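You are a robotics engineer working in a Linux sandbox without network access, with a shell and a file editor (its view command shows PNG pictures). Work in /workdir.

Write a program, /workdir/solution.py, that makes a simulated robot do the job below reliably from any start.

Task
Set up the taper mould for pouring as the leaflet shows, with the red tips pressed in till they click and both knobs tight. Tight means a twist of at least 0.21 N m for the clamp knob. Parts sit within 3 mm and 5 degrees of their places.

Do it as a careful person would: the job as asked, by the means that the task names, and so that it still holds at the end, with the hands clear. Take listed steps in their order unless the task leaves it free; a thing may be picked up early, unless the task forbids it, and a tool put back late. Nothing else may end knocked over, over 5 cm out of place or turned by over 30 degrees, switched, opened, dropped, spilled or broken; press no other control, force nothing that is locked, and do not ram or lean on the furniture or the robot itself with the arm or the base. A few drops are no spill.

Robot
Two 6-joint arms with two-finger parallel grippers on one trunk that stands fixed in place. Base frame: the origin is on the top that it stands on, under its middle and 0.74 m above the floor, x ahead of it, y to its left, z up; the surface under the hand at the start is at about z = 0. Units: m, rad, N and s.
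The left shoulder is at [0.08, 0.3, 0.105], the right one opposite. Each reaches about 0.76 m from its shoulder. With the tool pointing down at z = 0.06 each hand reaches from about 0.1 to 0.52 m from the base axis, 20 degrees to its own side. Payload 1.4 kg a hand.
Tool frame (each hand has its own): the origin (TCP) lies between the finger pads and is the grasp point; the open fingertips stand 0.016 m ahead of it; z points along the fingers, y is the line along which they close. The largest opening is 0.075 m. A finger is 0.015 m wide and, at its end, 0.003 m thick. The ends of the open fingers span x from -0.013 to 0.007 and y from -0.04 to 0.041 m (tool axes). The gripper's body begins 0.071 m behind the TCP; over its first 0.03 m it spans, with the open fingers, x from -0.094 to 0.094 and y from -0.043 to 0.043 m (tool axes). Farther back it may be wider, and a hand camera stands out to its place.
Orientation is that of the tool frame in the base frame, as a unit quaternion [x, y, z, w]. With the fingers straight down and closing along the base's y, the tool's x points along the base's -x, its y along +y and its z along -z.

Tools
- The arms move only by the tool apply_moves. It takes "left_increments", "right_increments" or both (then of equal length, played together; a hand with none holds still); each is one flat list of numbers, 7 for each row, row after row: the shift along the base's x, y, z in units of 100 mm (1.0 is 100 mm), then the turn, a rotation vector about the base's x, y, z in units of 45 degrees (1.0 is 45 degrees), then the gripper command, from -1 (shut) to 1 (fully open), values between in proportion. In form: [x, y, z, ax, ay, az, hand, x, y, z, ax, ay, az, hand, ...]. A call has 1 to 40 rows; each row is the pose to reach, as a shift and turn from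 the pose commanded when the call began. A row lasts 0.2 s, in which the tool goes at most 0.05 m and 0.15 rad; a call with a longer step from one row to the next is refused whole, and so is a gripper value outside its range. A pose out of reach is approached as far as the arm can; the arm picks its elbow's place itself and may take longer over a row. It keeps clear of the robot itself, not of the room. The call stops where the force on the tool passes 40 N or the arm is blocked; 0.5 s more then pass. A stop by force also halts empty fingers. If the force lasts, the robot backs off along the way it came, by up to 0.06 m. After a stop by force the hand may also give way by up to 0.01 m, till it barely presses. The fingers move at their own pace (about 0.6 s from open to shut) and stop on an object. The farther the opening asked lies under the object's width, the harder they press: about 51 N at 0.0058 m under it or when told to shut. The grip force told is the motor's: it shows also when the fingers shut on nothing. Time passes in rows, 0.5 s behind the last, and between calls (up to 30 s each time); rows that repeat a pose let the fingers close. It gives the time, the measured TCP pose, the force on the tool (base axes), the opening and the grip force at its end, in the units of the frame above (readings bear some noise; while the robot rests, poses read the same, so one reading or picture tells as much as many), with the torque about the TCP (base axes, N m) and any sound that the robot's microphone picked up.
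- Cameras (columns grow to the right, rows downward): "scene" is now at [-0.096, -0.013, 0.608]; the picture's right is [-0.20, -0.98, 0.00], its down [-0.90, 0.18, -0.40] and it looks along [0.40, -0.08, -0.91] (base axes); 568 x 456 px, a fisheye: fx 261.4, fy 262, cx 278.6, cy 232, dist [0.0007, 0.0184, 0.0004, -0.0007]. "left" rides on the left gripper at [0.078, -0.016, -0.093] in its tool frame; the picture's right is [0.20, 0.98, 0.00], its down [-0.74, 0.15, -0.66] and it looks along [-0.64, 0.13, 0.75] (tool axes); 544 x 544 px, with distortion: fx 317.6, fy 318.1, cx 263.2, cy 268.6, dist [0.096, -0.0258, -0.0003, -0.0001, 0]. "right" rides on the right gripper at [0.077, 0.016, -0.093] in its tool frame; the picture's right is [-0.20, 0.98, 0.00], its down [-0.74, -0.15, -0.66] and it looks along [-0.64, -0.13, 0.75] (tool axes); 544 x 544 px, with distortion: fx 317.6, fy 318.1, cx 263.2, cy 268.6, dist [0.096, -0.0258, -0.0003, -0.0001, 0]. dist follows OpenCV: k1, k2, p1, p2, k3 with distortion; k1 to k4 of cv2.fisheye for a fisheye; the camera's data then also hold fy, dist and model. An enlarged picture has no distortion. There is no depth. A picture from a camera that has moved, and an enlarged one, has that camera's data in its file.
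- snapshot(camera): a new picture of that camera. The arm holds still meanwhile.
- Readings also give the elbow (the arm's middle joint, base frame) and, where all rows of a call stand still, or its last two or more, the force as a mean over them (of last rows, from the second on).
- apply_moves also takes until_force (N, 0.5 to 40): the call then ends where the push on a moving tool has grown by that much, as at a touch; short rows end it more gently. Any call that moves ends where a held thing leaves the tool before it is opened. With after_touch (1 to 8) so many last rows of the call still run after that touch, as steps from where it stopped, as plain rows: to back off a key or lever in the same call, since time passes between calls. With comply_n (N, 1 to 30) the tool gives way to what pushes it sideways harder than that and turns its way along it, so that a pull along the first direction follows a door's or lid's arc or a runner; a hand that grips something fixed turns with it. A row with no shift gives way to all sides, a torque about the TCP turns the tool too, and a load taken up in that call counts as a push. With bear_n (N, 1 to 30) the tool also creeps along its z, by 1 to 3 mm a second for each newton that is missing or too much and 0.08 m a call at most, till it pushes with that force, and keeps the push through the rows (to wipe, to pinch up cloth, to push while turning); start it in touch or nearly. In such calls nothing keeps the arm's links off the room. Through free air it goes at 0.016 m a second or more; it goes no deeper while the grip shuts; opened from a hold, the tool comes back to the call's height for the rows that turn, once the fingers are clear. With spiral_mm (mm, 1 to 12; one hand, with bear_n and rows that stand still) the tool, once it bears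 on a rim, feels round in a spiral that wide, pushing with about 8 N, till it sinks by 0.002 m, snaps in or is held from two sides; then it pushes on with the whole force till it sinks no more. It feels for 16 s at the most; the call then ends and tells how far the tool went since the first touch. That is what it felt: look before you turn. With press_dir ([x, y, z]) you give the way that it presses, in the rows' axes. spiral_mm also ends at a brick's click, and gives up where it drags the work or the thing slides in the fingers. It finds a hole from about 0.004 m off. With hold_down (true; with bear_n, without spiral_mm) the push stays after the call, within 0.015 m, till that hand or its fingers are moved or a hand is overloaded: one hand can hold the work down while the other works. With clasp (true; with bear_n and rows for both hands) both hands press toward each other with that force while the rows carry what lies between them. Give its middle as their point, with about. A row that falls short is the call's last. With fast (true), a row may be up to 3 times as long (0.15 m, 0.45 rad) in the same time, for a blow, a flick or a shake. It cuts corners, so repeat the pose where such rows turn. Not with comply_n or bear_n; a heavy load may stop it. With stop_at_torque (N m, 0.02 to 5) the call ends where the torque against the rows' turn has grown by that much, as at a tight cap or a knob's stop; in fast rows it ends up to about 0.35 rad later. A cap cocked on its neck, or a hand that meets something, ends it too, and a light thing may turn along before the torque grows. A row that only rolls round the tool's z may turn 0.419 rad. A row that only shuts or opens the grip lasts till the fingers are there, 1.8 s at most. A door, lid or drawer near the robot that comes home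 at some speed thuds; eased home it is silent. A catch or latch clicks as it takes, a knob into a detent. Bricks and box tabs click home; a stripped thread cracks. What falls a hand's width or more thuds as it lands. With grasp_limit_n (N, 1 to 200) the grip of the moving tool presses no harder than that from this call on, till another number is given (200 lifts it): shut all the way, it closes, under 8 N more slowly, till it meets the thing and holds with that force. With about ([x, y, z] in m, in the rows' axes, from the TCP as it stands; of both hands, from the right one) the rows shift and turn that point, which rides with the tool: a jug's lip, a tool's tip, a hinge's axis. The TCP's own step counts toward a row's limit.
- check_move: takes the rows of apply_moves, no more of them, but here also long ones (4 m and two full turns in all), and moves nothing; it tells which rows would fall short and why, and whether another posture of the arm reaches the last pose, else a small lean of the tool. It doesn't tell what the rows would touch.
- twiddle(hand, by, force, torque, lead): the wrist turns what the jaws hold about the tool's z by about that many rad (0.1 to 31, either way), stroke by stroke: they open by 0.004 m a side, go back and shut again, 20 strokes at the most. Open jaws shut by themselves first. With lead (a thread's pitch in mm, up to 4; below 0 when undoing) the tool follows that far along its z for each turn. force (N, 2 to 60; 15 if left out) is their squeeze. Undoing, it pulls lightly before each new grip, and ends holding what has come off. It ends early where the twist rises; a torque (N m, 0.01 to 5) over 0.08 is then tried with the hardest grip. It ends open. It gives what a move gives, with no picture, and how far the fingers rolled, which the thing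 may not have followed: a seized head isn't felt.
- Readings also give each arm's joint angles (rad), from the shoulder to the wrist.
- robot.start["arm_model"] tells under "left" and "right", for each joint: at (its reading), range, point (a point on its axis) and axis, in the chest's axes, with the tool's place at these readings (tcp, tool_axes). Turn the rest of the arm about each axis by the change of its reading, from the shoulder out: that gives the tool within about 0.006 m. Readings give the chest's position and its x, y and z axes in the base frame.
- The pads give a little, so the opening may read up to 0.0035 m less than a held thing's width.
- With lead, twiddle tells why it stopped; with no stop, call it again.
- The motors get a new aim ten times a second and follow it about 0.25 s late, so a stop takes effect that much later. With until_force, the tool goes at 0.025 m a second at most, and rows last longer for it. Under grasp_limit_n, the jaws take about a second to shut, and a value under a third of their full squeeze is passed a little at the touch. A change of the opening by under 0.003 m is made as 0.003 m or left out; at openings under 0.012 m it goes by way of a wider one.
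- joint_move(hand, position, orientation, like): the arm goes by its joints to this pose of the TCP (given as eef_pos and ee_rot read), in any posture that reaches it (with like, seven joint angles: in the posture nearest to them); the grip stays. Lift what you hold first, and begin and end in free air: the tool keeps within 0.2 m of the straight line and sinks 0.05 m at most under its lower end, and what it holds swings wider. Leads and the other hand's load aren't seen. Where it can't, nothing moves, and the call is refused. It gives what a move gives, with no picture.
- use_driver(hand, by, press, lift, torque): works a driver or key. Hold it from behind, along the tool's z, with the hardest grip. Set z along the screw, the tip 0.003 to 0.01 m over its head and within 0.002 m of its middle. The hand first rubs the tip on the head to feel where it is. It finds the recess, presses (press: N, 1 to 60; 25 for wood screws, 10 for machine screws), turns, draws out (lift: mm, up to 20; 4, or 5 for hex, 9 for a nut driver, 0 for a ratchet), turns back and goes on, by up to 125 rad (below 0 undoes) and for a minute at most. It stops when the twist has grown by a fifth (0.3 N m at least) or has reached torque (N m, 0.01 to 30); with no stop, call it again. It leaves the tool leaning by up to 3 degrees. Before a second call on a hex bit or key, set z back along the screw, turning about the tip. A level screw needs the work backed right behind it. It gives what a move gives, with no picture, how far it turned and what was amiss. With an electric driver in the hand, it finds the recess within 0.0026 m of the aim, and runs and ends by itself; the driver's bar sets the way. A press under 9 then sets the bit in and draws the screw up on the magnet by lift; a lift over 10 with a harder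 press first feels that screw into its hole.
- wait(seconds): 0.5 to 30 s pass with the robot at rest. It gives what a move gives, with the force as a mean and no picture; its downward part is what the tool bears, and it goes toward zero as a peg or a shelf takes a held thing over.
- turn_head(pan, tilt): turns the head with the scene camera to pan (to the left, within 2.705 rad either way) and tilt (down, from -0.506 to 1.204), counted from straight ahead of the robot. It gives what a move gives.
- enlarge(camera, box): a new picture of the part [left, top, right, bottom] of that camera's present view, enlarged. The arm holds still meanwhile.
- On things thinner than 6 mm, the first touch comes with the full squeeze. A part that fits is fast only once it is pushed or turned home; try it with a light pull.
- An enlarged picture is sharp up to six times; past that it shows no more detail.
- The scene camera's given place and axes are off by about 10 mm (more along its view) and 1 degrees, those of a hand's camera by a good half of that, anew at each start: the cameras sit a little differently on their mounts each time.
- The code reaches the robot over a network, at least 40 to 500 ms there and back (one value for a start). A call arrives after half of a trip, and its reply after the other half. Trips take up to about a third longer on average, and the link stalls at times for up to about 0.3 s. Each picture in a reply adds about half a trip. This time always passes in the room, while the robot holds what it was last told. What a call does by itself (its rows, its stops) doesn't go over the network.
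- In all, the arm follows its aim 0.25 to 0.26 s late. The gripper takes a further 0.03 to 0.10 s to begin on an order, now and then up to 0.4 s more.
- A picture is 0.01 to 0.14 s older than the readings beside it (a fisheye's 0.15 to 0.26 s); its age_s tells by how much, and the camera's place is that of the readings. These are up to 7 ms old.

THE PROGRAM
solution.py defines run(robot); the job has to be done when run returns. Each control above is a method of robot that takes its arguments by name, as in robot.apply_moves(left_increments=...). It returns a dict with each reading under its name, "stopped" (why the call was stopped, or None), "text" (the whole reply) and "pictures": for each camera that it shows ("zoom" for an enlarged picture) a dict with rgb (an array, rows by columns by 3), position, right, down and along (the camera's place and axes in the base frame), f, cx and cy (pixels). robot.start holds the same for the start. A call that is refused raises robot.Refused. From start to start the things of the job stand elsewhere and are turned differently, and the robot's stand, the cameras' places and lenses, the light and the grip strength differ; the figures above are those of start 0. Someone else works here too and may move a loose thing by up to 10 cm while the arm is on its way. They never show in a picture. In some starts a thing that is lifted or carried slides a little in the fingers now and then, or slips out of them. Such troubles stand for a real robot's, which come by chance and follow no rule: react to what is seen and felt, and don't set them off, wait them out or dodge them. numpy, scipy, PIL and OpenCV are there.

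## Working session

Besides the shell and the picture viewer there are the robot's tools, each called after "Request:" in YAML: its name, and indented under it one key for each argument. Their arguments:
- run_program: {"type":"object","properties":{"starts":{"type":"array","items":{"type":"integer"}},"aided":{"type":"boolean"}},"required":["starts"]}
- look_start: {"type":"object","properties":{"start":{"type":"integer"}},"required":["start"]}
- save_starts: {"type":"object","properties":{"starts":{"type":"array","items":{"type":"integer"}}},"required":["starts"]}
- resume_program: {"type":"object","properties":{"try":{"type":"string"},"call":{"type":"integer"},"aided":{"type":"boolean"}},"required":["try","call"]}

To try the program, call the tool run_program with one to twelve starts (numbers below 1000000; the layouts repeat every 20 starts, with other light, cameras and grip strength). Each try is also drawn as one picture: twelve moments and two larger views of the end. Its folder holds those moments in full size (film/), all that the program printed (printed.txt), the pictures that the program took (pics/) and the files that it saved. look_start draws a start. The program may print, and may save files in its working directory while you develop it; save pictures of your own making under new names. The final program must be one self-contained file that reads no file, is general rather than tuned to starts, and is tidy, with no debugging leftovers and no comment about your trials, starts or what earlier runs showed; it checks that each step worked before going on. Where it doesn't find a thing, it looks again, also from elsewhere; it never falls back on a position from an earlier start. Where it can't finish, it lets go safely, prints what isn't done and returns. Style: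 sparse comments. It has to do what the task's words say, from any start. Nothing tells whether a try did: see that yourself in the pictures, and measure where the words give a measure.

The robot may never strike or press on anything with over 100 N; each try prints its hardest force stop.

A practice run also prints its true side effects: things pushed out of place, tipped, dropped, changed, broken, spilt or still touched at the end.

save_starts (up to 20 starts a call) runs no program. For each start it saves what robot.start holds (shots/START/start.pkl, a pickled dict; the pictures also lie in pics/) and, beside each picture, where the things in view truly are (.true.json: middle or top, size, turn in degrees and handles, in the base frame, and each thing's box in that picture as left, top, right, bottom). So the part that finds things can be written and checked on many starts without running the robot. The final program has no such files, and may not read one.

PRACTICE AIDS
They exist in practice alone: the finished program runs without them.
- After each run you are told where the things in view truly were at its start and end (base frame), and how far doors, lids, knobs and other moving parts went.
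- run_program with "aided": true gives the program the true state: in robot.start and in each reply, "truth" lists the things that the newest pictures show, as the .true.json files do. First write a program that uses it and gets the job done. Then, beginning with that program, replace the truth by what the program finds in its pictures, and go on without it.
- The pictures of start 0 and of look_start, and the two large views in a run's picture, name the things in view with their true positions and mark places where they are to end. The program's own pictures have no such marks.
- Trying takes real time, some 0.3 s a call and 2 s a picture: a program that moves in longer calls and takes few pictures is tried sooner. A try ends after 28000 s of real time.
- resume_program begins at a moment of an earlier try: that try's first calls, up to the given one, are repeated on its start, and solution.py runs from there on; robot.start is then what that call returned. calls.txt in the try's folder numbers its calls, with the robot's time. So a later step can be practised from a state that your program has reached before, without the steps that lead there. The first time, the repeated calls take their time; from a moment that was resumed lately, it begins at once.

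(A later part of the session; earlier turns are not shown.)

```bash
cd /workdir; cat src/3_vision* src/5_room*
```

```text
# ---------------------------------------------------------------- fitting edge models to pictures

class View:
    """An enlarged picture and the camera that took it."""

    def __init__(self, picture, camera):
        self.rgb, self.camera = np.asarray(picture["rgb"]), camera
        self.nominal, self.c = picture["f"], np.array([picture["cx"], picture["cy"]])
        self.size = np.array(self.rgb.shape[1::-1])
        self.soft = cv2.GaussianBlur(self.rgb.astype(np.float32), (0, 0), 0.8)
        small = cv2.pyrDown(self.soft)
        level = cv2.GaussianBlur(small, (0, 0), 2) + 14
        self.slopes = [cv2.Sobel(small, -1, 1 - k, k) / 4 / level for k in (0, 1)]

    @property
    def f(self):
        return self.nominal * (1 + self.camera.lens)

    def pixel(self, P):
        return self.c + self.f * P[..., :2] / np.maximum(P[..., 2:], 0.005)

    def inside(self, uv, border=3):
        return ((uv > border) & (uv < self.size - 1 - border)).all(-1)

    def sample(self, uv, image=None):
        uv = uv.astype(np.float32)
        return cv2.remap(self.soft if image is None else image, uv[..., 0], uv[..., 1], cv2.INTER_LINEAR,
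                         borderMode=cv2.BORDER_REPLICATE)

    def project(self, M, x, edges):
        """Pixels and inward normals of edges, how they shift with x (pose and lens), and pixels per metre."""
        M = M @ step(x)
        P = at(M, edges["point"])
        depth = np.maximum(P[:, 2:], 0.005)
        p, scale = P[:, :2] / depth, self.f * (1 + x[6]) / depth
        along, inward = ((d[:, :2] - p * d[:, 2:]) for d in (edges[k] @ M[:3, :3].T for k in ("along", "inward")))
        normal = unit(along[:, ::-1] * [1, -1])
        normal *= np.where((normal * inward).sum(1) < 0, -1, 1)[:, None]
        g = (np.c_[normal, -(normal * p).sum(1)] * scale) @ M[:3, :3]
        J = np.c_[g, np.cross(edges["point"], g), self.f * (normal * p).sum(1)]
        return self.c + scale * depth * p, normal, J, scale[:, 0]

    def nearest_edges(self, uv, normal, cue, reach):
        """Offset to the likeliest edge along each normal, and its strength."""
        s = np.arange(-2 * reach - 4, 2 * reach + 5) / 2
        line, side = uv[:, None] + s[None, :, None] * normal[:, None], normal[:, None, ::-1] * [1.2, -1.2]
        colour = (self.sample(line) + self.sample(line + side) + self.sample(line - side)) / 3
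        level = ndimage.uniform_filter1d(colour, 21, axis=1, mode="nearest")[:, 4:-4] + 14
        slope, s = (colour[:, 6:-2] - colour[:, 2:-6]) / level, s[5:-5]
        e = np.where(cue[:, None] == ANY, length(slope), np.einsum("nsk,nk->ns", slope, CUES[cue]))
        mid = e[:, 1:-1]
        peak = (mid >= e[:, :-2]) & (mid > e[:, 2:]) & (mid > 0.03)
        n, k = np.arange(len(uv)), (peak * np.minimum(mid, 0.5) * np.exp(-(s / reach) ** 2)).argmax(1)
        a, b, c = e[n, k], e[n, k + 1], e[n, k + 2]
        return s[k] + 0.25 * np.clip((c - a) / np.maximum(2 * b - a - c, 1e-9), -1, 1), b * peak[n, k]

    def responses(self, keys, blur):
        """For each cue and direction, the strongest such edge near each pixel of the halved picture."""
        maps, size = [], 2 * round(blur / 2) + 1
        for cue, k in zip(*np.divmod(keys, 12)):
            slope = self.slopes[0] * math.cos(k * math.pi / 6) + self.slopes[1] * math.sin(k * math.pi / 6)
            e = np.clip(length(slope) * 0.7 if cue == ANY else slope @ CUES[cue], 0.04, 0.3) - 0.04
            maps.append(np.pad(cv2.blur(cv2.dilate(e, np.ones((size, size))), (size, size)), 1))
        return np.array(maps) / 0.26

    def guesses(self, M, C, edges, rng):
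        """A few likely values of x, from a cloud of tries that narrows round by round."""
        edges = edges[rng.permutation(len(edges))[:110]]
        _, normal, J, _ = self.project(M, np.zeros(7), edges)
        L = np.linalg.cholesky(C)
        spread = np.percentile(length(J @ L), 80)
        if spread < 2:
            return [np.zeros(7)]
        turn = np.rint(np.arctan2(normal[:, 1], normal[:, 0]) * 6 / math.pi).astype(int) % 12
        keys, which = np.unique(edges["cue"] * 12 + turn, return_inverse=True)
        Z, blur = 1.3 * rng.normal(size=(2000, 7)), spread / 2
        shape = np.linalg.inv(np.linalg.cholesky((J @ L).T @ (J @ L) / len(J) + blur ** 2 * np.eye(7)))
        while True:
            X = Z @ L.T
            R = M[:3, :3] @ Rotation.from_rotvec(X[:, 3:6]).as_matrix()
            uv = self.pixel(edges["point"] @ R.transpose(0, 2, 1) + at(M, X[:, :3])[:, None])
            maps = self.responses(keys, max(blur, 2))
            u, v = (np.clip(uv[..., k] / 2 + 1.5, 0, maps.shape[2 - k] - 1).astype(int) for k in (0, 1))
            score = maps[which, v, u] @ edges["weight"] / edges["weight"].sum() - 0.003 * (Z * Z).sum(1)
            Z = Z[np.argsort(-score)[:80]]
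            if blur < 2.5:
                break
            Z = np.vstack([Z, np.repeat(Z, 12, 0) + 0.7 * blur * rng.normal(size=(960, 7)) @ shape])
            blur /= 2
        found = [np.zeros(7)]
        for x in Z @ L.T:
            if len(found) < 4 and all(np.abs(J @ (x - other)).max() > 4 for other in found):
                found.append(x)
        return found

    def track(self, M, x, C, edges, reaches):
        """Refines x. Also gives the share of the edges found, and the fit as rows A with A x = z."""
        prior = linalg.block_diag(np.linalg.inv(C), 1.0)
        for reach in reaches:
            uv, normal, J, scale = self.project(M, x, edges)
            blur = np.hypot(0.45, 0.13 * MM * scale)
            reach = round(reach * max(1, np.median(blur)))
            d, strength = self.nearest_edges(uv, normal, edges["cue"], reach)
            trust = edges["weight"] * np.minimum(strength / 0.2, 1) * self.inside(uv)
            J = np.c_[J, 0.7 * blur]
            d, y = d + J[:, :7] @ x, np.r_[x, 0]
            for _ in range(3):
                w = trust / (1 + ((d - J @ y) / (0.4 * reach)) ** 2) ** 2
                w = w / blur ** 2 / (1 + w.sum() / 40)
                y = np.linalg.solve(prior + J.T @ (J * w[:, None]), J.T @ (w * d))
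            x = y[:7]
        hits = (np.abs(d - J @ y) < np.hypot(0.8, 0.4 * MM * scale)) & (strength > 0.06) & self.inside(uv)
        info, pull = J.T @ (J * w[:, None]), J.T @ (w * d)
        share = info[:7, 7] / (info[7, 7] + 1)
        values, vectors = np.linalg.eigh(info[:7, :7] - np.outer(share, info[7, :7]))
        roots = np.sqrt(np.maximum(values, 1e-6))
        return (x, np.average(hits, weights=edges["weight"]), roots[:, None] * vectors.T,
                vectors.T @ (pull[:7] - share * pull[7]) / roots)


# ---------------------------------------------------------------- what is known, and how well

def doubt(*sd):
    """Doubt about a pose, as the root of its covariance, from three shifts (mm) and three turns (degrees)."""
    return np.diag(np.multiply(sd, np.repeat([MM, DEG], 3)))


def spread(shift, turn, lift=None, tilt=None):
    """The same for a thing that stands; lift and tilt default to shift and turn."""
    lift, tilt = shift if lift is None else lift, turn if tilt is None else tilt
    return doubt(shift, shift, lift, tilt, tilt, turn)


class Belief:
    """One Gaussian over the errors of all arms, cameras and parts."""

    def __init__(self):
        self.P, self.owners = np.zeros((0, 0)), []

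    def add(self, owner, sd):
        n = len(self.P)
        self.P = linalg.block_diag(self.P, np.diag(np.square(sd)))
        self.owners.append(owner)
        return np.arange(n, len(self.P))

    def fade(self, slots, keep, C):
        self.P[slots] *= keep
        self.P[:, slots] *= keep
        self.P[np.ix_(slots, slots)] += C

    def surprise(self, H, miss, R):
        return miss @ np.linalg.solve(H @ self.P @ H.T + R, miss)

    def update(self, measure, R):
        """Iterated Kalman step; measure() gives the Jacobian and the miss for the present state."""
        total = np.zeros(len(self.P))
        for _ in range(3):
            H, miss = measure()
            gain = np.linalg.solve(H @ self.P @ H.T + R, H @ self.P).T
            dx = gain @ (miss + H @ total) - total
            total += dx
            for owner in self.owners:
                owner.nudge(dx[owner.slots])
        P = self.P - gain @ (H @ self.P)
        self.P = (P + P.T) / 2


class Frame:
    """Something rigid whose pose T in its parent's frame is uncertain."""

    def __init__(self, belief, T, sd, parent=None):
        self.belief, self.T, self.parent = belief, T, parent
        self.slots = belief.add(self, sd)

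    def world(self):
        return self.parent.world() @ self.T if self.parent else self.T

    def motion(self):
        """How the errors move it, as a twist in the base frame."""
        J = self.parent.motion() if self.parent else np.zeros((6, len(self.belief.P)))
        J[:, self.slots[:6]] += adjoint(self.world())
        return J

    def against(self, other):
        """How the errors move it against another frame, in its own axes."""
        return adjoint(inv(self.world())) @ (self.motion() - (other.motion() if other else 0))

    def nudge(self, dx):
        self.T = self.T @ step(dx)

    def loosen(self, A):
        self.belief.fade(self.slots[:6], 1, A @ A.T)

    def attach(self, parent):
        T, F = self.world(), np.eye(len(self.belief.P))
        F[self.slots] = self.against(parent)
        self.belief.P = F @ self.belief.P @ F.T
        self.parent, self.T = parent, inv(parent.world()) @ T if parent else T

    def constrain(self, residual, sd):
        """Takes in that residual(T) is about zero."""
        def measure():
            H, miss = np.zeros((len(sd), len(self.belief.P))), -residual(self.T)
            H[:, self.slots] = np.transpose([residual(self.T @ step(1e-6 * e)) + miss for e in np.eye(6)]) / 1e-6
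            return H, miss

        self.belief.update(measure, np.diag(np.square(sd)))


class Body(Frame):
    def __init__(self, belief, kind):
        super().__init__(belief, pose(), np.zeros(6))
        self.kind, self.known, self.seated = kind, False, False

    def put(self, T, A, parent=None):
        self.T, self.parent, self.known = T, parent, True
        self.belief.fade(self.slots, 0, A @ A.T)

    def found(self):
        return self.known and (not isinstance(self.parent, Body) or self.parent.found())

    def middle(self):
        return at(self.world(), (self.kind.low + self.kind.high) / 2)

    def corners(self):
        return at(self.world(), list(itertools.product(*zip(self.kind.low, self.kind.high))))


def camera_pose(picture):
    u, _, vt = np.linalg.svd(np.array([picture[k] for k in ("right", "down", "along")], float).T)
    return pose(picture["position"], u @ vt)


class Camera(Frame):
    def __init__(self, belief, name, picture, arm=None):
        T = inv(arm.sent) @ camera_pose(picture) if arm else camera_pose(picture)
        super().__init__(belief, T, np.r_[np.diag(spread(5, 0.6, 9) if arm else spread(9, 1, 15)), 0.004], arm)
        self.name, self.lens, self.size = name, 0.0, np.array(np.shape(picture["rgb"])[1::-1])
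        self.f, self.c, self.k = picture["f"], np.array([picture["cx"], picture["cy"]]), picture["dist"][:2]
        self.fisheye = picture.get("model") == "fisheye"

    def nudge(self, dx):
        super().nudge(dx)
        self.lens += dx[6]

    def pixel(self, points, T=None):
        """Where points lie in the plain, distorted picture."""
        P = at(inv(self.world() if T is None else T), points)
        a = np.minimum(np.arctan2(length(P[..., :2]), P[..., 2]), 1.3 if self.fisheye else 0.95)
        r = a if self.fisheye else np.tan(a)
        return self.c + self.f * unit(P[..., :2]) * (r * (1 + self.k[0] * r ** 2 + self.k[1] * r ** 4))[..., None]

    def box(self, points, border):
        """The square of the plain picture that takes in the points."""
        uv = np.clip(self.pixel(points), 0, self.size)
        side = np.clip(np.ptp(uv, axis=0).max() + 2 * border, self.size[0] / (6 if self.fisheye else 3), self.size.min())
        corner = np.clip((uv.min(0) + uv.max(0) - side) / 2, 0, self.size - side)
        return [int(v) for v in (*corner, *(corner + side))]


# ---------------------------------------------------------------- the room: what is where, and ways through it

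CLEAR = 0.025
FLOOR = linalg.block_diag(spread(0.12, 0.08), 1e-4) ** 2
NUDGED = spread(4, 2, 0.1, 0.1)


class Room:
    def __init__(self, robot):
        self.robot, self.rng, self.belief = robot, np.random.default_rng(0), Belief()
        self.arms = [Arm(robot, self.belief, hand) for hand in SIDE]
        self.scene = Camera(self.belief, "scene", robot.start["pictures"]["scene"])
        self.head = camera_pose(robot.start["pictures"]["scene"])
        self.stand, self.walls = robot_shape(), Shape()
        self.parts = {kind: [Body(self.belief, kind) for _ in range(kind.count)] for kind in KINDS}
        self.base = self.parts[BASE][0]
        for holder, (kind, pitch, lean) in HOLDERS.items():
            for k, body in enumerate(self.parts[kind]):
                body.put(flat((k - 2) * pitch, 0, kind.stand), spread(0.3, 0.1, 0.1, lean), self.parts[holder][0])

    def bodies(self):
        return [body for group in self.parts.values() for body in group if body.found()]

    def family(self, body):
        return [body] + [kin for child in self.bodies() if child.parent is body for kin in self.family(child)]

    def other(self, arm):
        return self.arms[1 - self.arms.index(arm)]

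    # -------- looking

    def turn_head(self, pan, tilt):
        self.robot.turn_head(pan=pan, tilt=tilt)
        head = camera_pose(self.robot.snapshot(camera="scene")["pictures"]["scene"])
        self.scene.T, self.head = head @ inv(self.head) @ self.scene.T, head
        self.scene.loosen(spread(3, 0.4))

    def look(self, camera, points, border=12):
        box = camera.box(np.reshape(points, (-1, 3)), border)
        return View(self.robot.enlarge(camera=camera.name, box=box)["pictures"]["zoom"], camera)

    def behind_arms(self, P, camera):
        eye, hidden = camera.world()[:3, 3], np.zeros(len(P), bool)
        rays, far = unit(P - eye), length(P - eye)
        for arm in self.arms:
            centres = arm.balls() - eye
            radii = RADII + (1 * MM if camera is arm.camera else 4 * MM if arm.calibrated else 12 * MM)
            centres, radii = (a[length(centres) > radii + 0.025] for a in (centres, radii))
            along = rays @ centres.T
            hidden |= (((centres ** 2).sum(1) - along ** 2 < radii ** 2) & (along > 0) & (along < far[:, None])).any(1)
        return hidden

    def visible(self, view, body, x):
        """The edges of a body and what it carries that the view shows, were the body moved by x."""
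        T, camera, family = body.world(), view.camera.world(), self.family(body)
        eye = at(inv(T @ step(x)), camera[:3, 3])
        places, edges = [inv(T) @ kin.world() for kin in family], []
        for kin, place in zip(family, places):
            own = kin.kind.shape.outline(at(inv(place), eye))
            own["point"] = at(place, own["point"])
            own["along"], own["inward"] = own["along"] @ place[:3, :3].T, own["inward"] @ place[:3, :3].T
            for other, its in zip(family, places):
                if other is not kin:
                    own = own[other.kind.shape.distance(at(inv(its), own["point"])) > 1.5 * MM]
            edges.append(own)
        edges = np.concatenate(edges)
        for kin, place in zip(family, places):
            edges = edges[~kin.kind.shape.hides(at(inv(place), edges["point"]), at(inv(place), eye), -0.6 * MM)]
        whole, P = len(edges), at(T @ step(x), edges["point"])
        seen = view.inside(view.pixel(at(inv(camera), P))) & ~self.behind_arms(P, view.camera)
        for other in self.bodies():
            if other not in family:
                back = inv(other.world())
                seen[seen] = ~other.kind.shape.hides(at(back, P[seen]), at(back, camera[:3, 3]), 0.5 * MM)
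        return edges[seen], seen.sum() / max(whole, 1)

    def see(self, view, body, least=0.45, moved=np.zeros((6, 6))):
        """Fits a body to a view and takes that in. False where it isn't there, None where it is hidden.

        The body may have moved by about that much since it was last seen.
        """
        camera, lens = view.camera, np.eye(len(self.belief.P))[view.camera.slots[6]]
        M, H = inv(camera.world()) @ body.world(), np.vstack([body.against(camera), lens])
        loose = linalg.block_diag(moved @ moved.T, 0)
        C = H @ self.belief.P @ H.T + FLOOR + loose
        edges, shown = self.visible(view, body, np.zeros(6))
        if len(edges) < 14 or shown < 0.12:
            return None
        fits = [view.track(M, x, C, edges, (5, 3, 2)) for x in view.guesses(M, C, edges, self.rng)]
        x = max(fits, key=lambda fit: fit[1] - 0.004 * fit[0] @ np.linalg.solve(C, fit[0]))[0]
        edges, shown = self.visible(view, body, x)
        if len(edges) < 14 or shown < 0.12:
            return None
        x, share, A, z = view.track(M, x, C, edges, (3, 2, 2))
        R = np.eye(7) + A @ FLOOR @ A.T
        surprise = self.belief.surprise(A @ H, z, R + A @ loose @ A.T)
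        trace(view, body, M, x, edges, shown, share, surprise)  # dev
        if share < least or surprise > 45:
            return False
        fitted, zoom = M @ step(x), camera.lens + x[6]

        def measure():
            off = np.r_[unstep(inv(fitted) @ inv(camera.world()) @ body.world()), camera.lens - zoom]
            return A @ np.vstack([body.against(camera), lens]), z - A @ (x + off)

        body.loosen(moved)
        self.belief.update(measure, R)
        return True

    def check(self, camera, body, moved=None, view=None):
        """Looks at a body; where it doesn't fit, allows for it to have moved."""
        view = view or self.look(camera, [kin.corners() for kin in self.family(body)])
        seen = self.see(view, body)
        return self.see(view, body, 0.55, moved) if seen is False and moved is not None else seen

    def calibrate(self, arm):
        """Looks at the base from several sides, which shows the errors of the arm and its camera."""
        base, arm.opening = self.base, WIDEST
        self.park(self.other(arm))
        height = max(kin.middle()[2] for kin in self.family(base)) - 0.03
        postures = np.vstack([self.viewpoints(arm, at(base.world(), (x, 0, height)), (0.22, 0.28)) for x in (-0.08, 0, 0.08)])
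        if not len(postures):
            raise Trouble("the base can't be looked at")
        uv = np.array([arm.camera.pixel(base.corners(), fk(arm.hand, q) @ arm.camera.T) for q in postures])
        framed = -np.maximum(np.abs(uv - arm.camera.c) / arm.camera.c - 0.9, 0).sum((1, 2))
        score, fits = framed - 0.3 * length(postures - arm.posture()), 0
        novelty = np.full(len(postures), np.inf)
        for _ in range(9):
            q = postures[score.argmax()]
            self.travel(arm, q)
            if self.check(self.scene, base, spread(1, 0.5, 0.1, 0.1)) is False:
                raise Trouble("the base has moved")
            seen = self.see(self.look(arm.camera, base.corners()), base)
            fits, novelty = fits + bool(seen), np.minimum(novelty, length(postures - q))
            score = novelty + 0.15 * framed
            if fits == 6:
                break
        if fits < 4:
            raise Trouble("the base is not seen")
        arm.calibrated = True
        note("calibrated", arm.hand, arm.errors[0] / DEG, arm.camera.T[:3, 3] / MM)  # dev
        state(self, [base])  # dev

    # -------- moving

    def clearance(self, arm, postures, gap, gripped=None):
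        """For each posture and each ball of arm and load, how far it keeps from everything beyond its margin."""
        P, size = arm_balls(arm.hand, postures, gap), RADII + MARGINS + (0 if arm.calibrated else 12 * MM)
        hand, links = slice(0, len(RADII) - len(LINKS)), np.arange(len(RADII) - len(LINKS), len(RADII))
        if arm.held and not gripped:
            T = fk(arm.hand, postures) @ arm.held.T
            P = np.concatenate([P, arm.held.kind.skin @ T[:, :3, :3].transpose(0, 2, 1) + T[:, None, :3, 3]], 1)
            size = np.r_[size, np.zeros(len(arm.held.kind.skin))]
        d = P[..., 2].copy()
        solids = [(pose(), self.stand, links[:3]), (pose(), self.walls, [])]
        solids += [(b.world(), b.kind.shape, FINGERS if b is gripped else []) for b in self.bodies() if b is not arm.held]
        for T, shape, exempt in solids:
            if shape.solids:
                low, high = shape.bounds()
                near = length(P - at(T, (low + high) / 2)) < length(high - low) / 2 + size + CLEAR
                near[:, exempt] = False
                d[near] = np.minimum(d[near], shape.distance(at(inv(T), P[near])))
        other = self.other(arm).balls()
        for k in [] if gripped else [*range(0, 9, 2), *range(len(HAND), len(RADII))]:
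            if length(P[:, 0] - other[k]).min() < 0.35:
                d = np.minimum(d, length(P - other[k]) - RADII[k])
        for k in links[:8]:
            d[:, hand] = np.minimum(d[:, hand], length(P[:, hand] - P[:, k, None]) - RADII[k])
        return d - size

    def rate(self, arm, routes):
        """For each route of postures: its cost, closely spaced postures, and the rows needed up to each."""
        paths = []
        for route in routes:
            route = np.array(route)
            sweep = length(np.diff(arm_balls(arm.hand, route, 0.0), axis=0)).max(1)
            marks = np.r_[0, np.cumsum(sweep + 0.05 * length(np.diff(route, axis=0)) + 1e-6)]
            s = np.linspace(0, 1, 8 + int(marks[-1] / 0.022))
            s = marks[-1] * (s - 0.1 * np.sin(2 * math.pi * s))
            paths.append(np.stack([np.interp(s, marks, angles) for angles in route.T], 1))
        room = self.clearance(arm, np.concatenate(paths), max(arm.gap, arm.opening)).min(1)
        rated = []
        for path, c in zip(paths, np.split(room, np.cumsum([len(p) for p in paths]))):
            T = fk(arm.hand, path)
            shift = length(np.diff(T[:, :3, 3], axis=0))
            turn = length(np.diff(T[:, :3, :3], axis=0).reshape(-1, 9)) / math.sqrt(2)
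            sweep, tight = np.maximum(shift, 0.15 * turn), np.minimum(c[1:], c[:-1])
            rows = np.max([shift / 0.043, turn / 0.128, sweep / (0.008 + 1.4 * np.maximum(tight, 0))], 0)
            hit = max(min(c[0], c[-1], 2 * MM) - c.min(), 0)
            cost = rows.sum() + 300 * sweep @ (1 - ramp(tight, 0, CLEAR)) ** 2 + 2e4 * hit
            rated.append((cost, hit, path, np.r_[0, np.cumsum(rows)]))
        return rated

    def travel(self, arm, goal):
        """Moves to a posture round whatever is in the way, the slower the closer it comes."""
        start = arm.posture()
        ups = [[raised(arm.hand, q, h) if h else q for h in (0, 0.035, 0.08, 0.16)] for q in (start, goal)]
        routes = [[start, a, (a + b) / 2, b, goal] for a in ups[0] for b in ups[1]]
        best = None
        for attempt in range(10):
            for route, rating in zip(routes, self.rate(arm, routes)):
                if best is None or rating[0] < best[0][0]:
                    best = rating, route
            (cost, hit, path, rows), route = best
            if hit == 0 and (cost < rows[-1] + 14 or attempt > 2):
                break
            noise = self.rng.normal(size=(20, 3, 6)) * self.rng.choice([0.05, 0.15, 0.4], (20, 1, 1))
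            noise[:, 1, 1] -= np.abs(noise[:, 1, 0])
            routes = [[start, *np.clip(route[1:4] + n * [[0.4], [1], [0.4]], LOW + 0.05, HIGH - 0.05), goal] for n in noise]
        note("travel", arm.hand, "tries", attempt, "cost %.0f rows %.0f hit %.1f" % (cost, rows[-1], hit / MM))  # dev
        if hit > 2 * MM:
            raise Trouble("there is no free way")
        ticks = np.linspace(0, rows[-1], int(rows[-1]) + 2)
        ticks = np.r_[ticks[1:-1], ticks[-1] - 0.3 * ticks[1], ticks[-1]]
        if not arm.follow(np.stack([np.interp(ticks, rows, angles) for angles in path.T], 1)):
            raise Trouble("the arm was stopped")

    def park(self, arm, swing=0.0):
        goal = np.r_[swing, PARK[1:]]
        if np.abs(arm.posture() - goal).max() > 0.1:
            self.travel(arm, goal)

    def free_spots(self, body):
        """Poses on the bare table with room round them, the nearest to the robot's middle first."""
        kind, spots = body.kind, []
        solids = [(b.world(), b.kind.shape) for b in self.bodies() if b is not body] + [(pose(), self.stand), (pose(), self.walls)]
        for x, y, yaw in itertools.product(np.arange(0.12, 0.46, 0.04), np.arange(-0.32, 0.33, 0.04),
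                                           np.arange(0, 3.1, math.pi / 6) if kind.long else [0]):
            P = at(flat(x, y, 0, yaw), kind.skin)
            if P[:, 0].min() > 0.04 and all(shape.distance(at(inv(T), P)).min() > 0.022 for T, shape in solids):
                spots.append(flat(x, y, 0, yaw))
        return sorted(spots, key=lambda T: length(T[:2, 3] - [0.25, 0]))

    def viewpoints(self, arm, target, distances):
        """Postures in free air from which the hand's camera looks at a point."""
        postures = []
        for heading, lean, far in itertools.product(np.arange(24) * math.pi / 12, (-0.55, -0.3, 0, 0.25, 0.5), distances):
            camera = aim((0, 0, 0), heading, lean) @ arm.camera.T
            q = ik(arm.hand, backed(pose(target, camera[:3, :3]), far) @ inv(arm.camera.T), 0.12)
            postures += [] if q is None else [q]
        postures = np.reshape(postures, (-1, 6))
        return postures[self.clearance(arm, postures, WIDEST).min(1) > 0.015] if len(postures) else postures
```

```bash
cd /workdir; cat src/6_find*; cat dev/hooks.py; cat dev/calls.py
```

```text
# ---------------------------------------------------------------- finding things on the table

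CELL = 0.003
GRID = np.stack(np.meshgrid(np.arange(-0.15, 0.84, CELL), np.arange(-0.9, 1.05, CELL), indexing="ij"), -1)
CELLS = np.pad(GRID.reshape(-1, 2), ((0, 0), (0, 1)))


def colours(view):
    """How much each pixel looks like each of the colours in the job."""
    r, g, b = np.log(view.soft + 8).transpose(2, 0, 1)
    wood = ramp(r - b, 0.4, 0.55) * ramp(r - g, 0.1, 0.18) * ramp(r - g, 0.62, 0.52) * ramp(g - b, 1.1, 0.95)
    light = g - (np.percentile(g[wood > 0.5], 60) if wood.mean() > 0.03 else np.median(g))
    grey = ramp(r - b, 0.6, 0.4)
    return {"wood": wood * ramp(light, -0.9, -0.6),
            "red": ramp(r - g, 0.75, 1.1),
            "teal": ramp(g - r, 0.0, 0.15) * ramp(b - r, -0.1, 0.05) * ramp(light, 0.3, 0.0),
            "gold": np.maximum(ramp(g - b, 0.9, 1.25) * ramp(r - g, 0.65, 0.5), ramp(g - b, 0.35, 0.5) * ramp(r - g, 0.12, 0.06)),
            "brown": ramp(r - g, 0.25, 0.42) * ramp(r - g, 1.0, 0.8) * ramp(light, -0.35, -0.7),
            "black": grey * ramp(light, -0.25, -0.55),
            "pale": grey * ramp(light, -0.6, -0.2),
            "white": grey * ramp(light, 0.1, 0.4)}


# The patch by which a kind is spotted: colour, height over its foot, half length and half width (mm).
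PATCHES = {BASE: ("teal", 10, 170, 40), TIP: ("red", 14, 14, 14), BRACE: ("brown", 7, 165, 22),
           TUBE: ("black", 100, 8, 8), TROUGH: ("pale", 14, 165, 26), KNOB: ("black", 19, 15, 15),
           BRIDGE: ("gold", 10, 114, 8), PIN: ("white", 146, 7, 7)}


class Survey:
    """Views of the table, laid out as maps from above."""

    def __init__(self, room, views):
        self.room, self.views = room, []
        for view in views:
            T, coarse = view.camera.world(), np.mgrid[0:view.size[1]:6, 0:view.size[0]:6][::-1].transpose(1, 2, 0)
            rays = np.c_[(coarse.reshape(-1, 2) - view.c) / view.f, np.ones(coarse.size // 2)]
            hidden = room.behind_arms(at(T, unit(rays)), view.camera).reshape(coarse.shape[:2])
            free = cv2.resize(1 - hidden.astype(np.float32), tuple(int(n) for n in view.size))
            self.views.append((view, inv(T), colours(view), free))

    def map(self, colour, height):
        total, weight = np.zeros(GRID.shape[:2], np.float32), 1e-3
        for view, back, maps, free in self.views:
            uv = view.pixel(at(back, CELLS + height * UP).reshape(*GRID.shape[:2], 3))
            seen = view.inside(uv) * view.sample(uv, free)
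            total, weight = total + seen * view.sample(uv, cv2.blur(maps[colour], (3, 3))), weight + seen
        return total / weight

    def spots(self, kind, foot, offsets=(0.0,), count=4):
        """The likeliest places (x, y, yaw) of a part with its foot at that height, or of a row of them."""
        colour, height, long, wide = PATCHES[kind]
        image = self.map(colour, foot + height * MM)
        n = int((long + 30 + np.abs(offsets).max() / MM) * MM / CELL)
        x, y = np.mgrid[-n:n + 1, -n:n + 1] * CELL / MM
        scores, period = [], 2 * math.pi if abs(sum(offsets)) > MM else math.pi
        yaws = np.arange(0, period, 3 * DEG) if kind.long or np.any(offsets) else [0.0]
        for yaw in yaws:
            u, v = x * math.cos(yaw) + y * math.sin(yaw), y * math.cos(yaw) - x * math.sin(yaw)
            d = np.min([np.maximum(abs(u - o / MM) - long, abs(v) - wide) if kind.long else np.hypot(u - o / MM, v) - wide
                        for o in offsets], 0)
            inner, band = ramp(d, 2, -1), (d > 7) & (d < 19)
            scores.append(cv2.filter2D(image, -1, inner / inner.sum() - band / band.sum()))
        best, which, found = np.max(scores, 0), np.argmax(scores, 0), []
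        best[self.room.walls.distance(CELLS).reshape(best.shape) < 0.012] = 0
        for _ in range(count):
            cell = np.unravel_index(best.argmax(), best.shape)
            if best[cell] > 0.2:
                found.append((*GRID[cell], yaws[which[cell]]))
                note("spot", kind.name, GRID[cell].round(3), round(yaws[which[cell]] / DEG), round(best[cell], 2)) if OPT.get("spots") else 0  # dev
            P = at(inv(flat(*GRID[cell], 0, yaws[which[cell]])), CELLS)[:, :2]
            best[(length(P / [0.03 + 0.7 * long * MM, 0.036]) < 1).reshape(best.shape)] = 0
        return found

    def add_walls(self):
        """The walls that bound the table, and the top beside it with what lies there."""
        wood = cv2.morphologyEx((self.map("wood", 0) > 0.5).astype(np.uint8), cv2.MORPH_OPEN, np.ones((9, 9))) > 0
        wood &= GRID[..., 0] > 0.05
        if not wood.any():
            raise Trouble("the table is not seen")
        (_, right), (back, left) = np.percentile(GRID[wood], (0.1, 99.9), axis=0) / MM
        self.room.walls.box(back, 1500, -1500, 1500, 0, 1500).box(-500, 1500, max(left, 395), 1500, 0, 1500)
        self.room.walls.box(170, back, -1500, right - 20, 0, 70).box(-500, back, -1500, right, -10, 0)
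        note("walls", back, left, right)  # dev

    def add_leaflet(self):
        """Whatever large and pale stands on the table."""
        room, eye = self.room, self.room.scene.world()[:3, 3]
        pale = (self.map("pale", 0).ravel() > 0.5) & (room.walls.distance(CELLS) > 0.02) & (CELLS[:, 0] > 0.25)
        for body in room.bodies():
            back = inv(body.world())
            pale[pale] = ~body.kind.shape.hides(at(back, CELLS[pale]), at(back, eye), 5 * MM)
        pale = cv2.erode(pale.reshape(GRID.shape[:2]).astype(np.uint8), np.ones((3, 3)))
        count, labels, stats, _ = cv2.connectedComponentsWithStats(pale)
        for k in range(1, count):
            if stats[k, cv2.CC_STAT_AREA] > 0.015 / CELL ** 2:
                P = GRID[labels == k] / MM
                front = np.percentile(P[:, 0], 2)
                foot = P[P[:, 0] < front + 30, 1]
                for z in range(0, 300, 50):
                    room.walls.box(front - 6 + 0.15 * z, front + 200, foot.min() - 8, foot.max() + 8, z, z + 50)
                note("leaflet", front, foot.min(), foot.max())  # dev


class Finder:
    def __init__(self, room):
        self.room = room

    def scan(self):
        square = np.array([(-1, -1, 0), (-1, 1, 0), (1, -1, 0), (1, 1, 0)]) * 0.21
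        centres = itertools.product((0.1, 0.43), (-0.52, -0.16, 0.2, 0.6), (0,))
        return Survey(self.room, [self.room.look(self.room.scene, square + c, 0) for c in centres])

    def taken(self, body):
        """Whether it would lie inside something else."""
        middle = body.middle()[None]
        others = [other for other in self.room.bodies() if other not in self.room.family(body)]
        return self.room.stand.distance(middle)[0] < 0.012 or any(
            other.kind.shape.distance(at(inv(other.world()), middle))[0] < 4 * MM for other in others if other.kind is not REST)

    def try_spot(self, body, T, camera):
        """Looks closely at a spot, and keeps the body there if it fits."""
        room, kind, was = self.room, body.kind, (body.T, body.parent)
        body.put(T, spread(14, 2.5 if kind.long else 14 if kind.period else 0.1, 0.1, 0.1))
        if not self.taken(body):
            view = room.look(camera, [kin.corners() for kin in room.family(body)])
            if room.see(view, body, 0.4 if kind is BLOCK else 0.55) and not self.taken(body):
                return True
        body.known, (body.T, body.parent) = False, was
        return False

    def places(self, survey, body):
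        """Where a missing body may be, by the colour of its uppermost parts."""
        kind = body.kind
        load = [b for group in self.room.parts.values() for b in group if b.parent is body and b.known]
        tops = [b for b in load if b.kind.long]
        if kind in HOLDERS:
            spots = survey.spots(load[0].kind, load[0].kind.stand, [b.T[0, 3] for b in load]) if load else []
        elif tops:
            top = max(tops, key=lambda b: b.T[2, 3])
            spots = survey.spots(top.kind, kind.stand + top.T[2, 3])
        else:
            spots = survey.spots(kind, kind.stand, count=9 + kind.count)
        if kind is BASE:
            spots = [(x, y, yaw_of(body.T) + wrap(yaw - yaw_of(body.T), math.pi)) for x, y, yaw in spots]
        return [flat(x, y, kind.stand, yaw) for x, y, yaw in spots]

    def missing(self, kinds=(BASE, BLOCK, RACK) + ORDER):
        return [body for kind in kinds for body in self.room.parts[kind] if not body.known]

    def find(self, survey, camera):
        for kind in (BASE, BLOCK, RACK, TROUGH, BRACE, BRIDGE, TIP, KNOB, TUBE, PIN):
            for body in self.missing([kind]):
                if body.T[:2, 3].any() or body.parent:
                    body.known = True
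                    body.known = body.found() and not self.taken(body) and bool(self.room.check(camera, body, NUDGED))
            missing = self.missing([kind])
            for T in self.places(survey, missing[0]) if missing else []:
                if missing and self.try_spot(missing[0], T, camera):
                    missing.pop(0)
        brace, rest = self.room.parts[BRACE][0], self.room.parts[REST][0]
        if brace.known and not rest.known:
            rest.put(shifted(brace.T, -BRACE.stand * UP), spread(0, 0))

    def peer(self, target):
        """Searches round a point with the nearer hand's camera."""
        room = self.room
        arm = room.arms[int(target[1] < 0)]
        room.park(room.other(arm))
        if room.base.known and not arm.calibrated:
            room.calibrate(arm)
        postures = room.viewpoints(arm, target, (0.25, 0.32))
        if len(postures) and not arm.held:
            steep = (fk(arm.hand, postures) @ arm.camera.T)[:, 2, 2]
            room.travel(arm, postures[(steep + 0.1 * length(postures - arm.posture())).argmin()])
            picture = room.robot.enlarge(camera=arm.hand, box=[0, 0, *map(int, arm.camera.size)])["pictures"]["zoom"]
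            self.find(Survey(room, [View(picture, arm.camera)]), arm.camera)

    def search(self, kinds):
        """Looks for whatever is missing till those kinds are found: from above, then with the hands' cameras."""
        room = self.room
        for swing in (0.0, 0.7, -0.7):
            if not self.missing(kinds):
                return
            for arm in room.arms:
                room.park(arm, swing)
            survey = self.scan()
            first = not room.walls.solids
            if first:
                survey.add_walls()
            self.find(survey, room.scene)
            if first:
                survey.add_leaflet()
        for x, y in ((0.1, 0.47), (0.1, -0.47), (0.42, 0.1), (0.2, 0.1), (0.2, -0.1), (0.42, -0.1), (0.35, 0.4), (0.35, -0.4)):
            if self.missing(kinds):
                self.peer(np.array([x, y, 0]))

    def review(self):
        """Forgets what is no longer where it was."""
        room = self.room
        for body in room.bodies():
            if body.parent is None and room.check(room.scene, body, NUDGED) is False:
                body.known = False


# ================================================================ dev hooks
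import os, pickle, time, sys
np.set_printoptions(precision=2, suppress=True, linewidth=200)
OPT = {}
DEV = dict(rec=None, log=None, k=0, dir='.')


def note(*a):
    if DEV['log'] is None:
        DEV['log'] = open(DEV['dir'] + '/notes.txt', 'w')
    r = DEV['rec']
    print(f'[{r.n} {r.t:.0f}s]' if r else '', *a, file=DEV['log'], flush=True)


def trace(view, body, M, x, edges, shown, share, surprise):
    DEV['k'] += 1
    note(f'  see#{DEV["k"]} {view.camera.name} {body.kind.name} n={len(edges)} shown={shown:.2f} share={share:.2f} chi={surprise:.0f}',
         (x[:3] / MM).round(1), (x[3:6] / DEG).round(1))
    if share > 0.4:
        uv, normal, J, scale = view.project(M, x, edges)
        d, s = view.nearest_edges(uv, normal, edges['cue'], max(3, round(np.median(scale) * 1.2 * MM)))
        with open(DEV['dir'] + '/res.pkl', 'ab') as f:
            pickle.dump((DEV['k'], view.camera.name, body.kind.name, edges, (d / scale / MM).astype('f4'), s.astype('f4'), scale.astype('f4')), f)
    if OPT.get('draw', True):
        im = view.rgb[..., ::-1].copy()
        for X, c in ((np.zeros(7), (255, 0, 255)), (x, (0, 255, 0))):
            for p in view.project(M, X, edges)[0]:
                if np.abs(p).max() < 2000:
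                    cv2.circle(im, tuple(np.rint(p * 8).astype(int).tolist()), 7, c, -1, cv2.LINE_AA, 3)
        cv2.imwrite(f'{DEV["dir"]}/see{DEV["k"]:04d}.jpg', im, [cv2.IMWRITE_JPEG_QUALITY, 80])


NAMES = dict(base='mould base', tip='mould tip', brace='tube brace', tube='mould tube', trough='pouring trough',
             knob='clamp knob', bridge='wick bridge', pin='wick pin')


def state(room, only=None):
    truth = DEV['rec'].truth
    for b in room.bodies():
        if only is not None and b not in only:
            continue
        m = b.middle()
        c = [t for t in truth if t['name'] == NAMES.get(b.kind.name)]
        t = min(c, key=lambda t: length(t['centre'] - m)) if c else None
        sd = np.sqrt(np.diag(b.against(None) @ room.belief.P @ b.against(None).T))
        note('   ', b.kind.name, (m / MM).round(1), 'yaw %.1f tilt %.1f' % (yaw_of(b.world()) / DEG, tilt_of(b.world()) / DEG), 'sd', (sd[:3] / MM).round(1),
             *(('true', (np.array(t['centre']) / MM).round(), t['yaw'], t['tilt']) if t and length(t['centre'] - m) < 0.05 else ()))


class Rec:
    def __init__(s, robot):
        s.r, s.Refused, s.start, s.n, s.t, s.truth = robot, robot.Refused, robot.start, 0, 0.0, []
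        s.f = None if type(robot).__name__ == 'Replay' else open('log.pkl', 'wb')
        DEV['rec'] = s
        s.put('start', {}, robot.start)

    def put(s, name, kw, r):
        s.t = r.get('time', s.t)
        t = r.get('truth')
        if t:
            s.truth = t['things'] if isinstance(t, dict) else t
        if s.f:
            d = dict(r, pictures={c: dict(p, rgb=None) for c, p in r.get('pictures', {}).items()})
            pickle.dump(dict(n=s.n, name=name, kw=kw, r=d, tag=''), s.f)
            s.f.flush()

    def __getattr__(s, name):
        if name.startswith('__'):
        f = getattr(s.r, name)

        def g(**kw):
            r = f(**kw)
            s.n += 1
            if s.n > OPT.get('cap', 2500):
                raise SystemError('call cap')
            s.put(name, kw, r)
            return r
        return g


def sounds(r):
    return [l for l in r['text'].splitlines() if not l.startswith(('left', 'right', 'time', 'chest', 'head'))] or ''


def true_of(body):
    m = body.middle()
    c = [t for t in DEV['rec'].truth if t['name'] == NAMES.get(body.kind.name) and length(t['centre'] - m) < 0.02]
    return ('true', c[0]['centre'], c[0]['foot_top_z'], c[0]['tilt']) if c else ()


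def _ids():
    g = globals()
    return {k: v for k, v in g.items() if isinstance(v, Kind) or k in ('Job', 'Room', 'Finder', 'Belief', 'Arm', 'Camera', 'Body', 'Shape', 'Frame', 'View', 'Survey', 'Way', 'Thread')}


def checkpoint(job, kind, extra=None):
    job.extra = extra
    ids = {id(v): k for k, v in _ids().items()}
    ids[id(job.robot)] = 'robot'

    class P(pickle.Pickler):
        def persistent_id(s, o):
            return ids.get(id(o))
    for a in job.room.arms:
        a.reply = dict(a.reply, pictures={})
    with open(f'{DEV["dir"]}/cp{DEV["rec"].n:04d}.pkl', 'wb') as f:
        P(f).dump(job)
    if OPT.get('until') == kind.name:
        raise Trouble('until ' + kind.name)


def halt(trouble):
    DEV['troubles'] = DEV.get('troubles', 0) + 1
    if DEV['troubles'] >= OPT.get('troubles', 99):
        raise Trouble('too many troubles')


def load_checkpoint(path, robot):
    ids = dict(_ids(), robot=robot)

    class U(pickle.Unpickler):
        def persistent_load(s, k):
            return ids[k]
    return U(open(path, 'rb')).load()


def resume(robot):
    if 'cp' not in OPT:
        return False
    job = load_checkpoint(OPT['cp'], robot)
    robot.n = int(OPT['cp'][-8:-4])
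    try:
        (OPT.get('then') or Job.assemble)(job)
    except Trouble as trouble:
        print("Not done:", trouble)
    return True
import sys; sys.path.insert(0,'/workdir/dev')
import pickle,numpy as np
np.set_printoptions(precision=1,suppress=True,linewidth=200)
f=open(f'/workdir/runs/{sys.argv[1]}/log.pkl','rb'); a,b=int(sys.argv[2]),int(sys.argv[3]); base=None
while True:
    try: e=pickle.load(f)
    except EOFError: break
    if a<=e['n']<=b and e['name']=='apply_moves':
        r,kw=e['r'],e['kw']; h='left' if 'left_increments' in kw else 'right'; rows=np.reshape(kw[h+'_increments'],(-1,7))
        print(e['n'],'%.1f'%r['time'],h[0],len(rows),'d',rows[-1,:3]*100,rows[-1,3:6]*45,'g %.2f'%rows[-1,6],{k:v for k,v in kw.items() if 'incr' not in k} or '','pos',np.array(r[h+'_eef_pos'])*1000,'F',r[h+'_ft_force'],'M',r[h+'_moment'],'gap %.1f'%(r[h+'_finger_gap']*1000),r[h+'_grip_force'],r['stopped'] or '')
```

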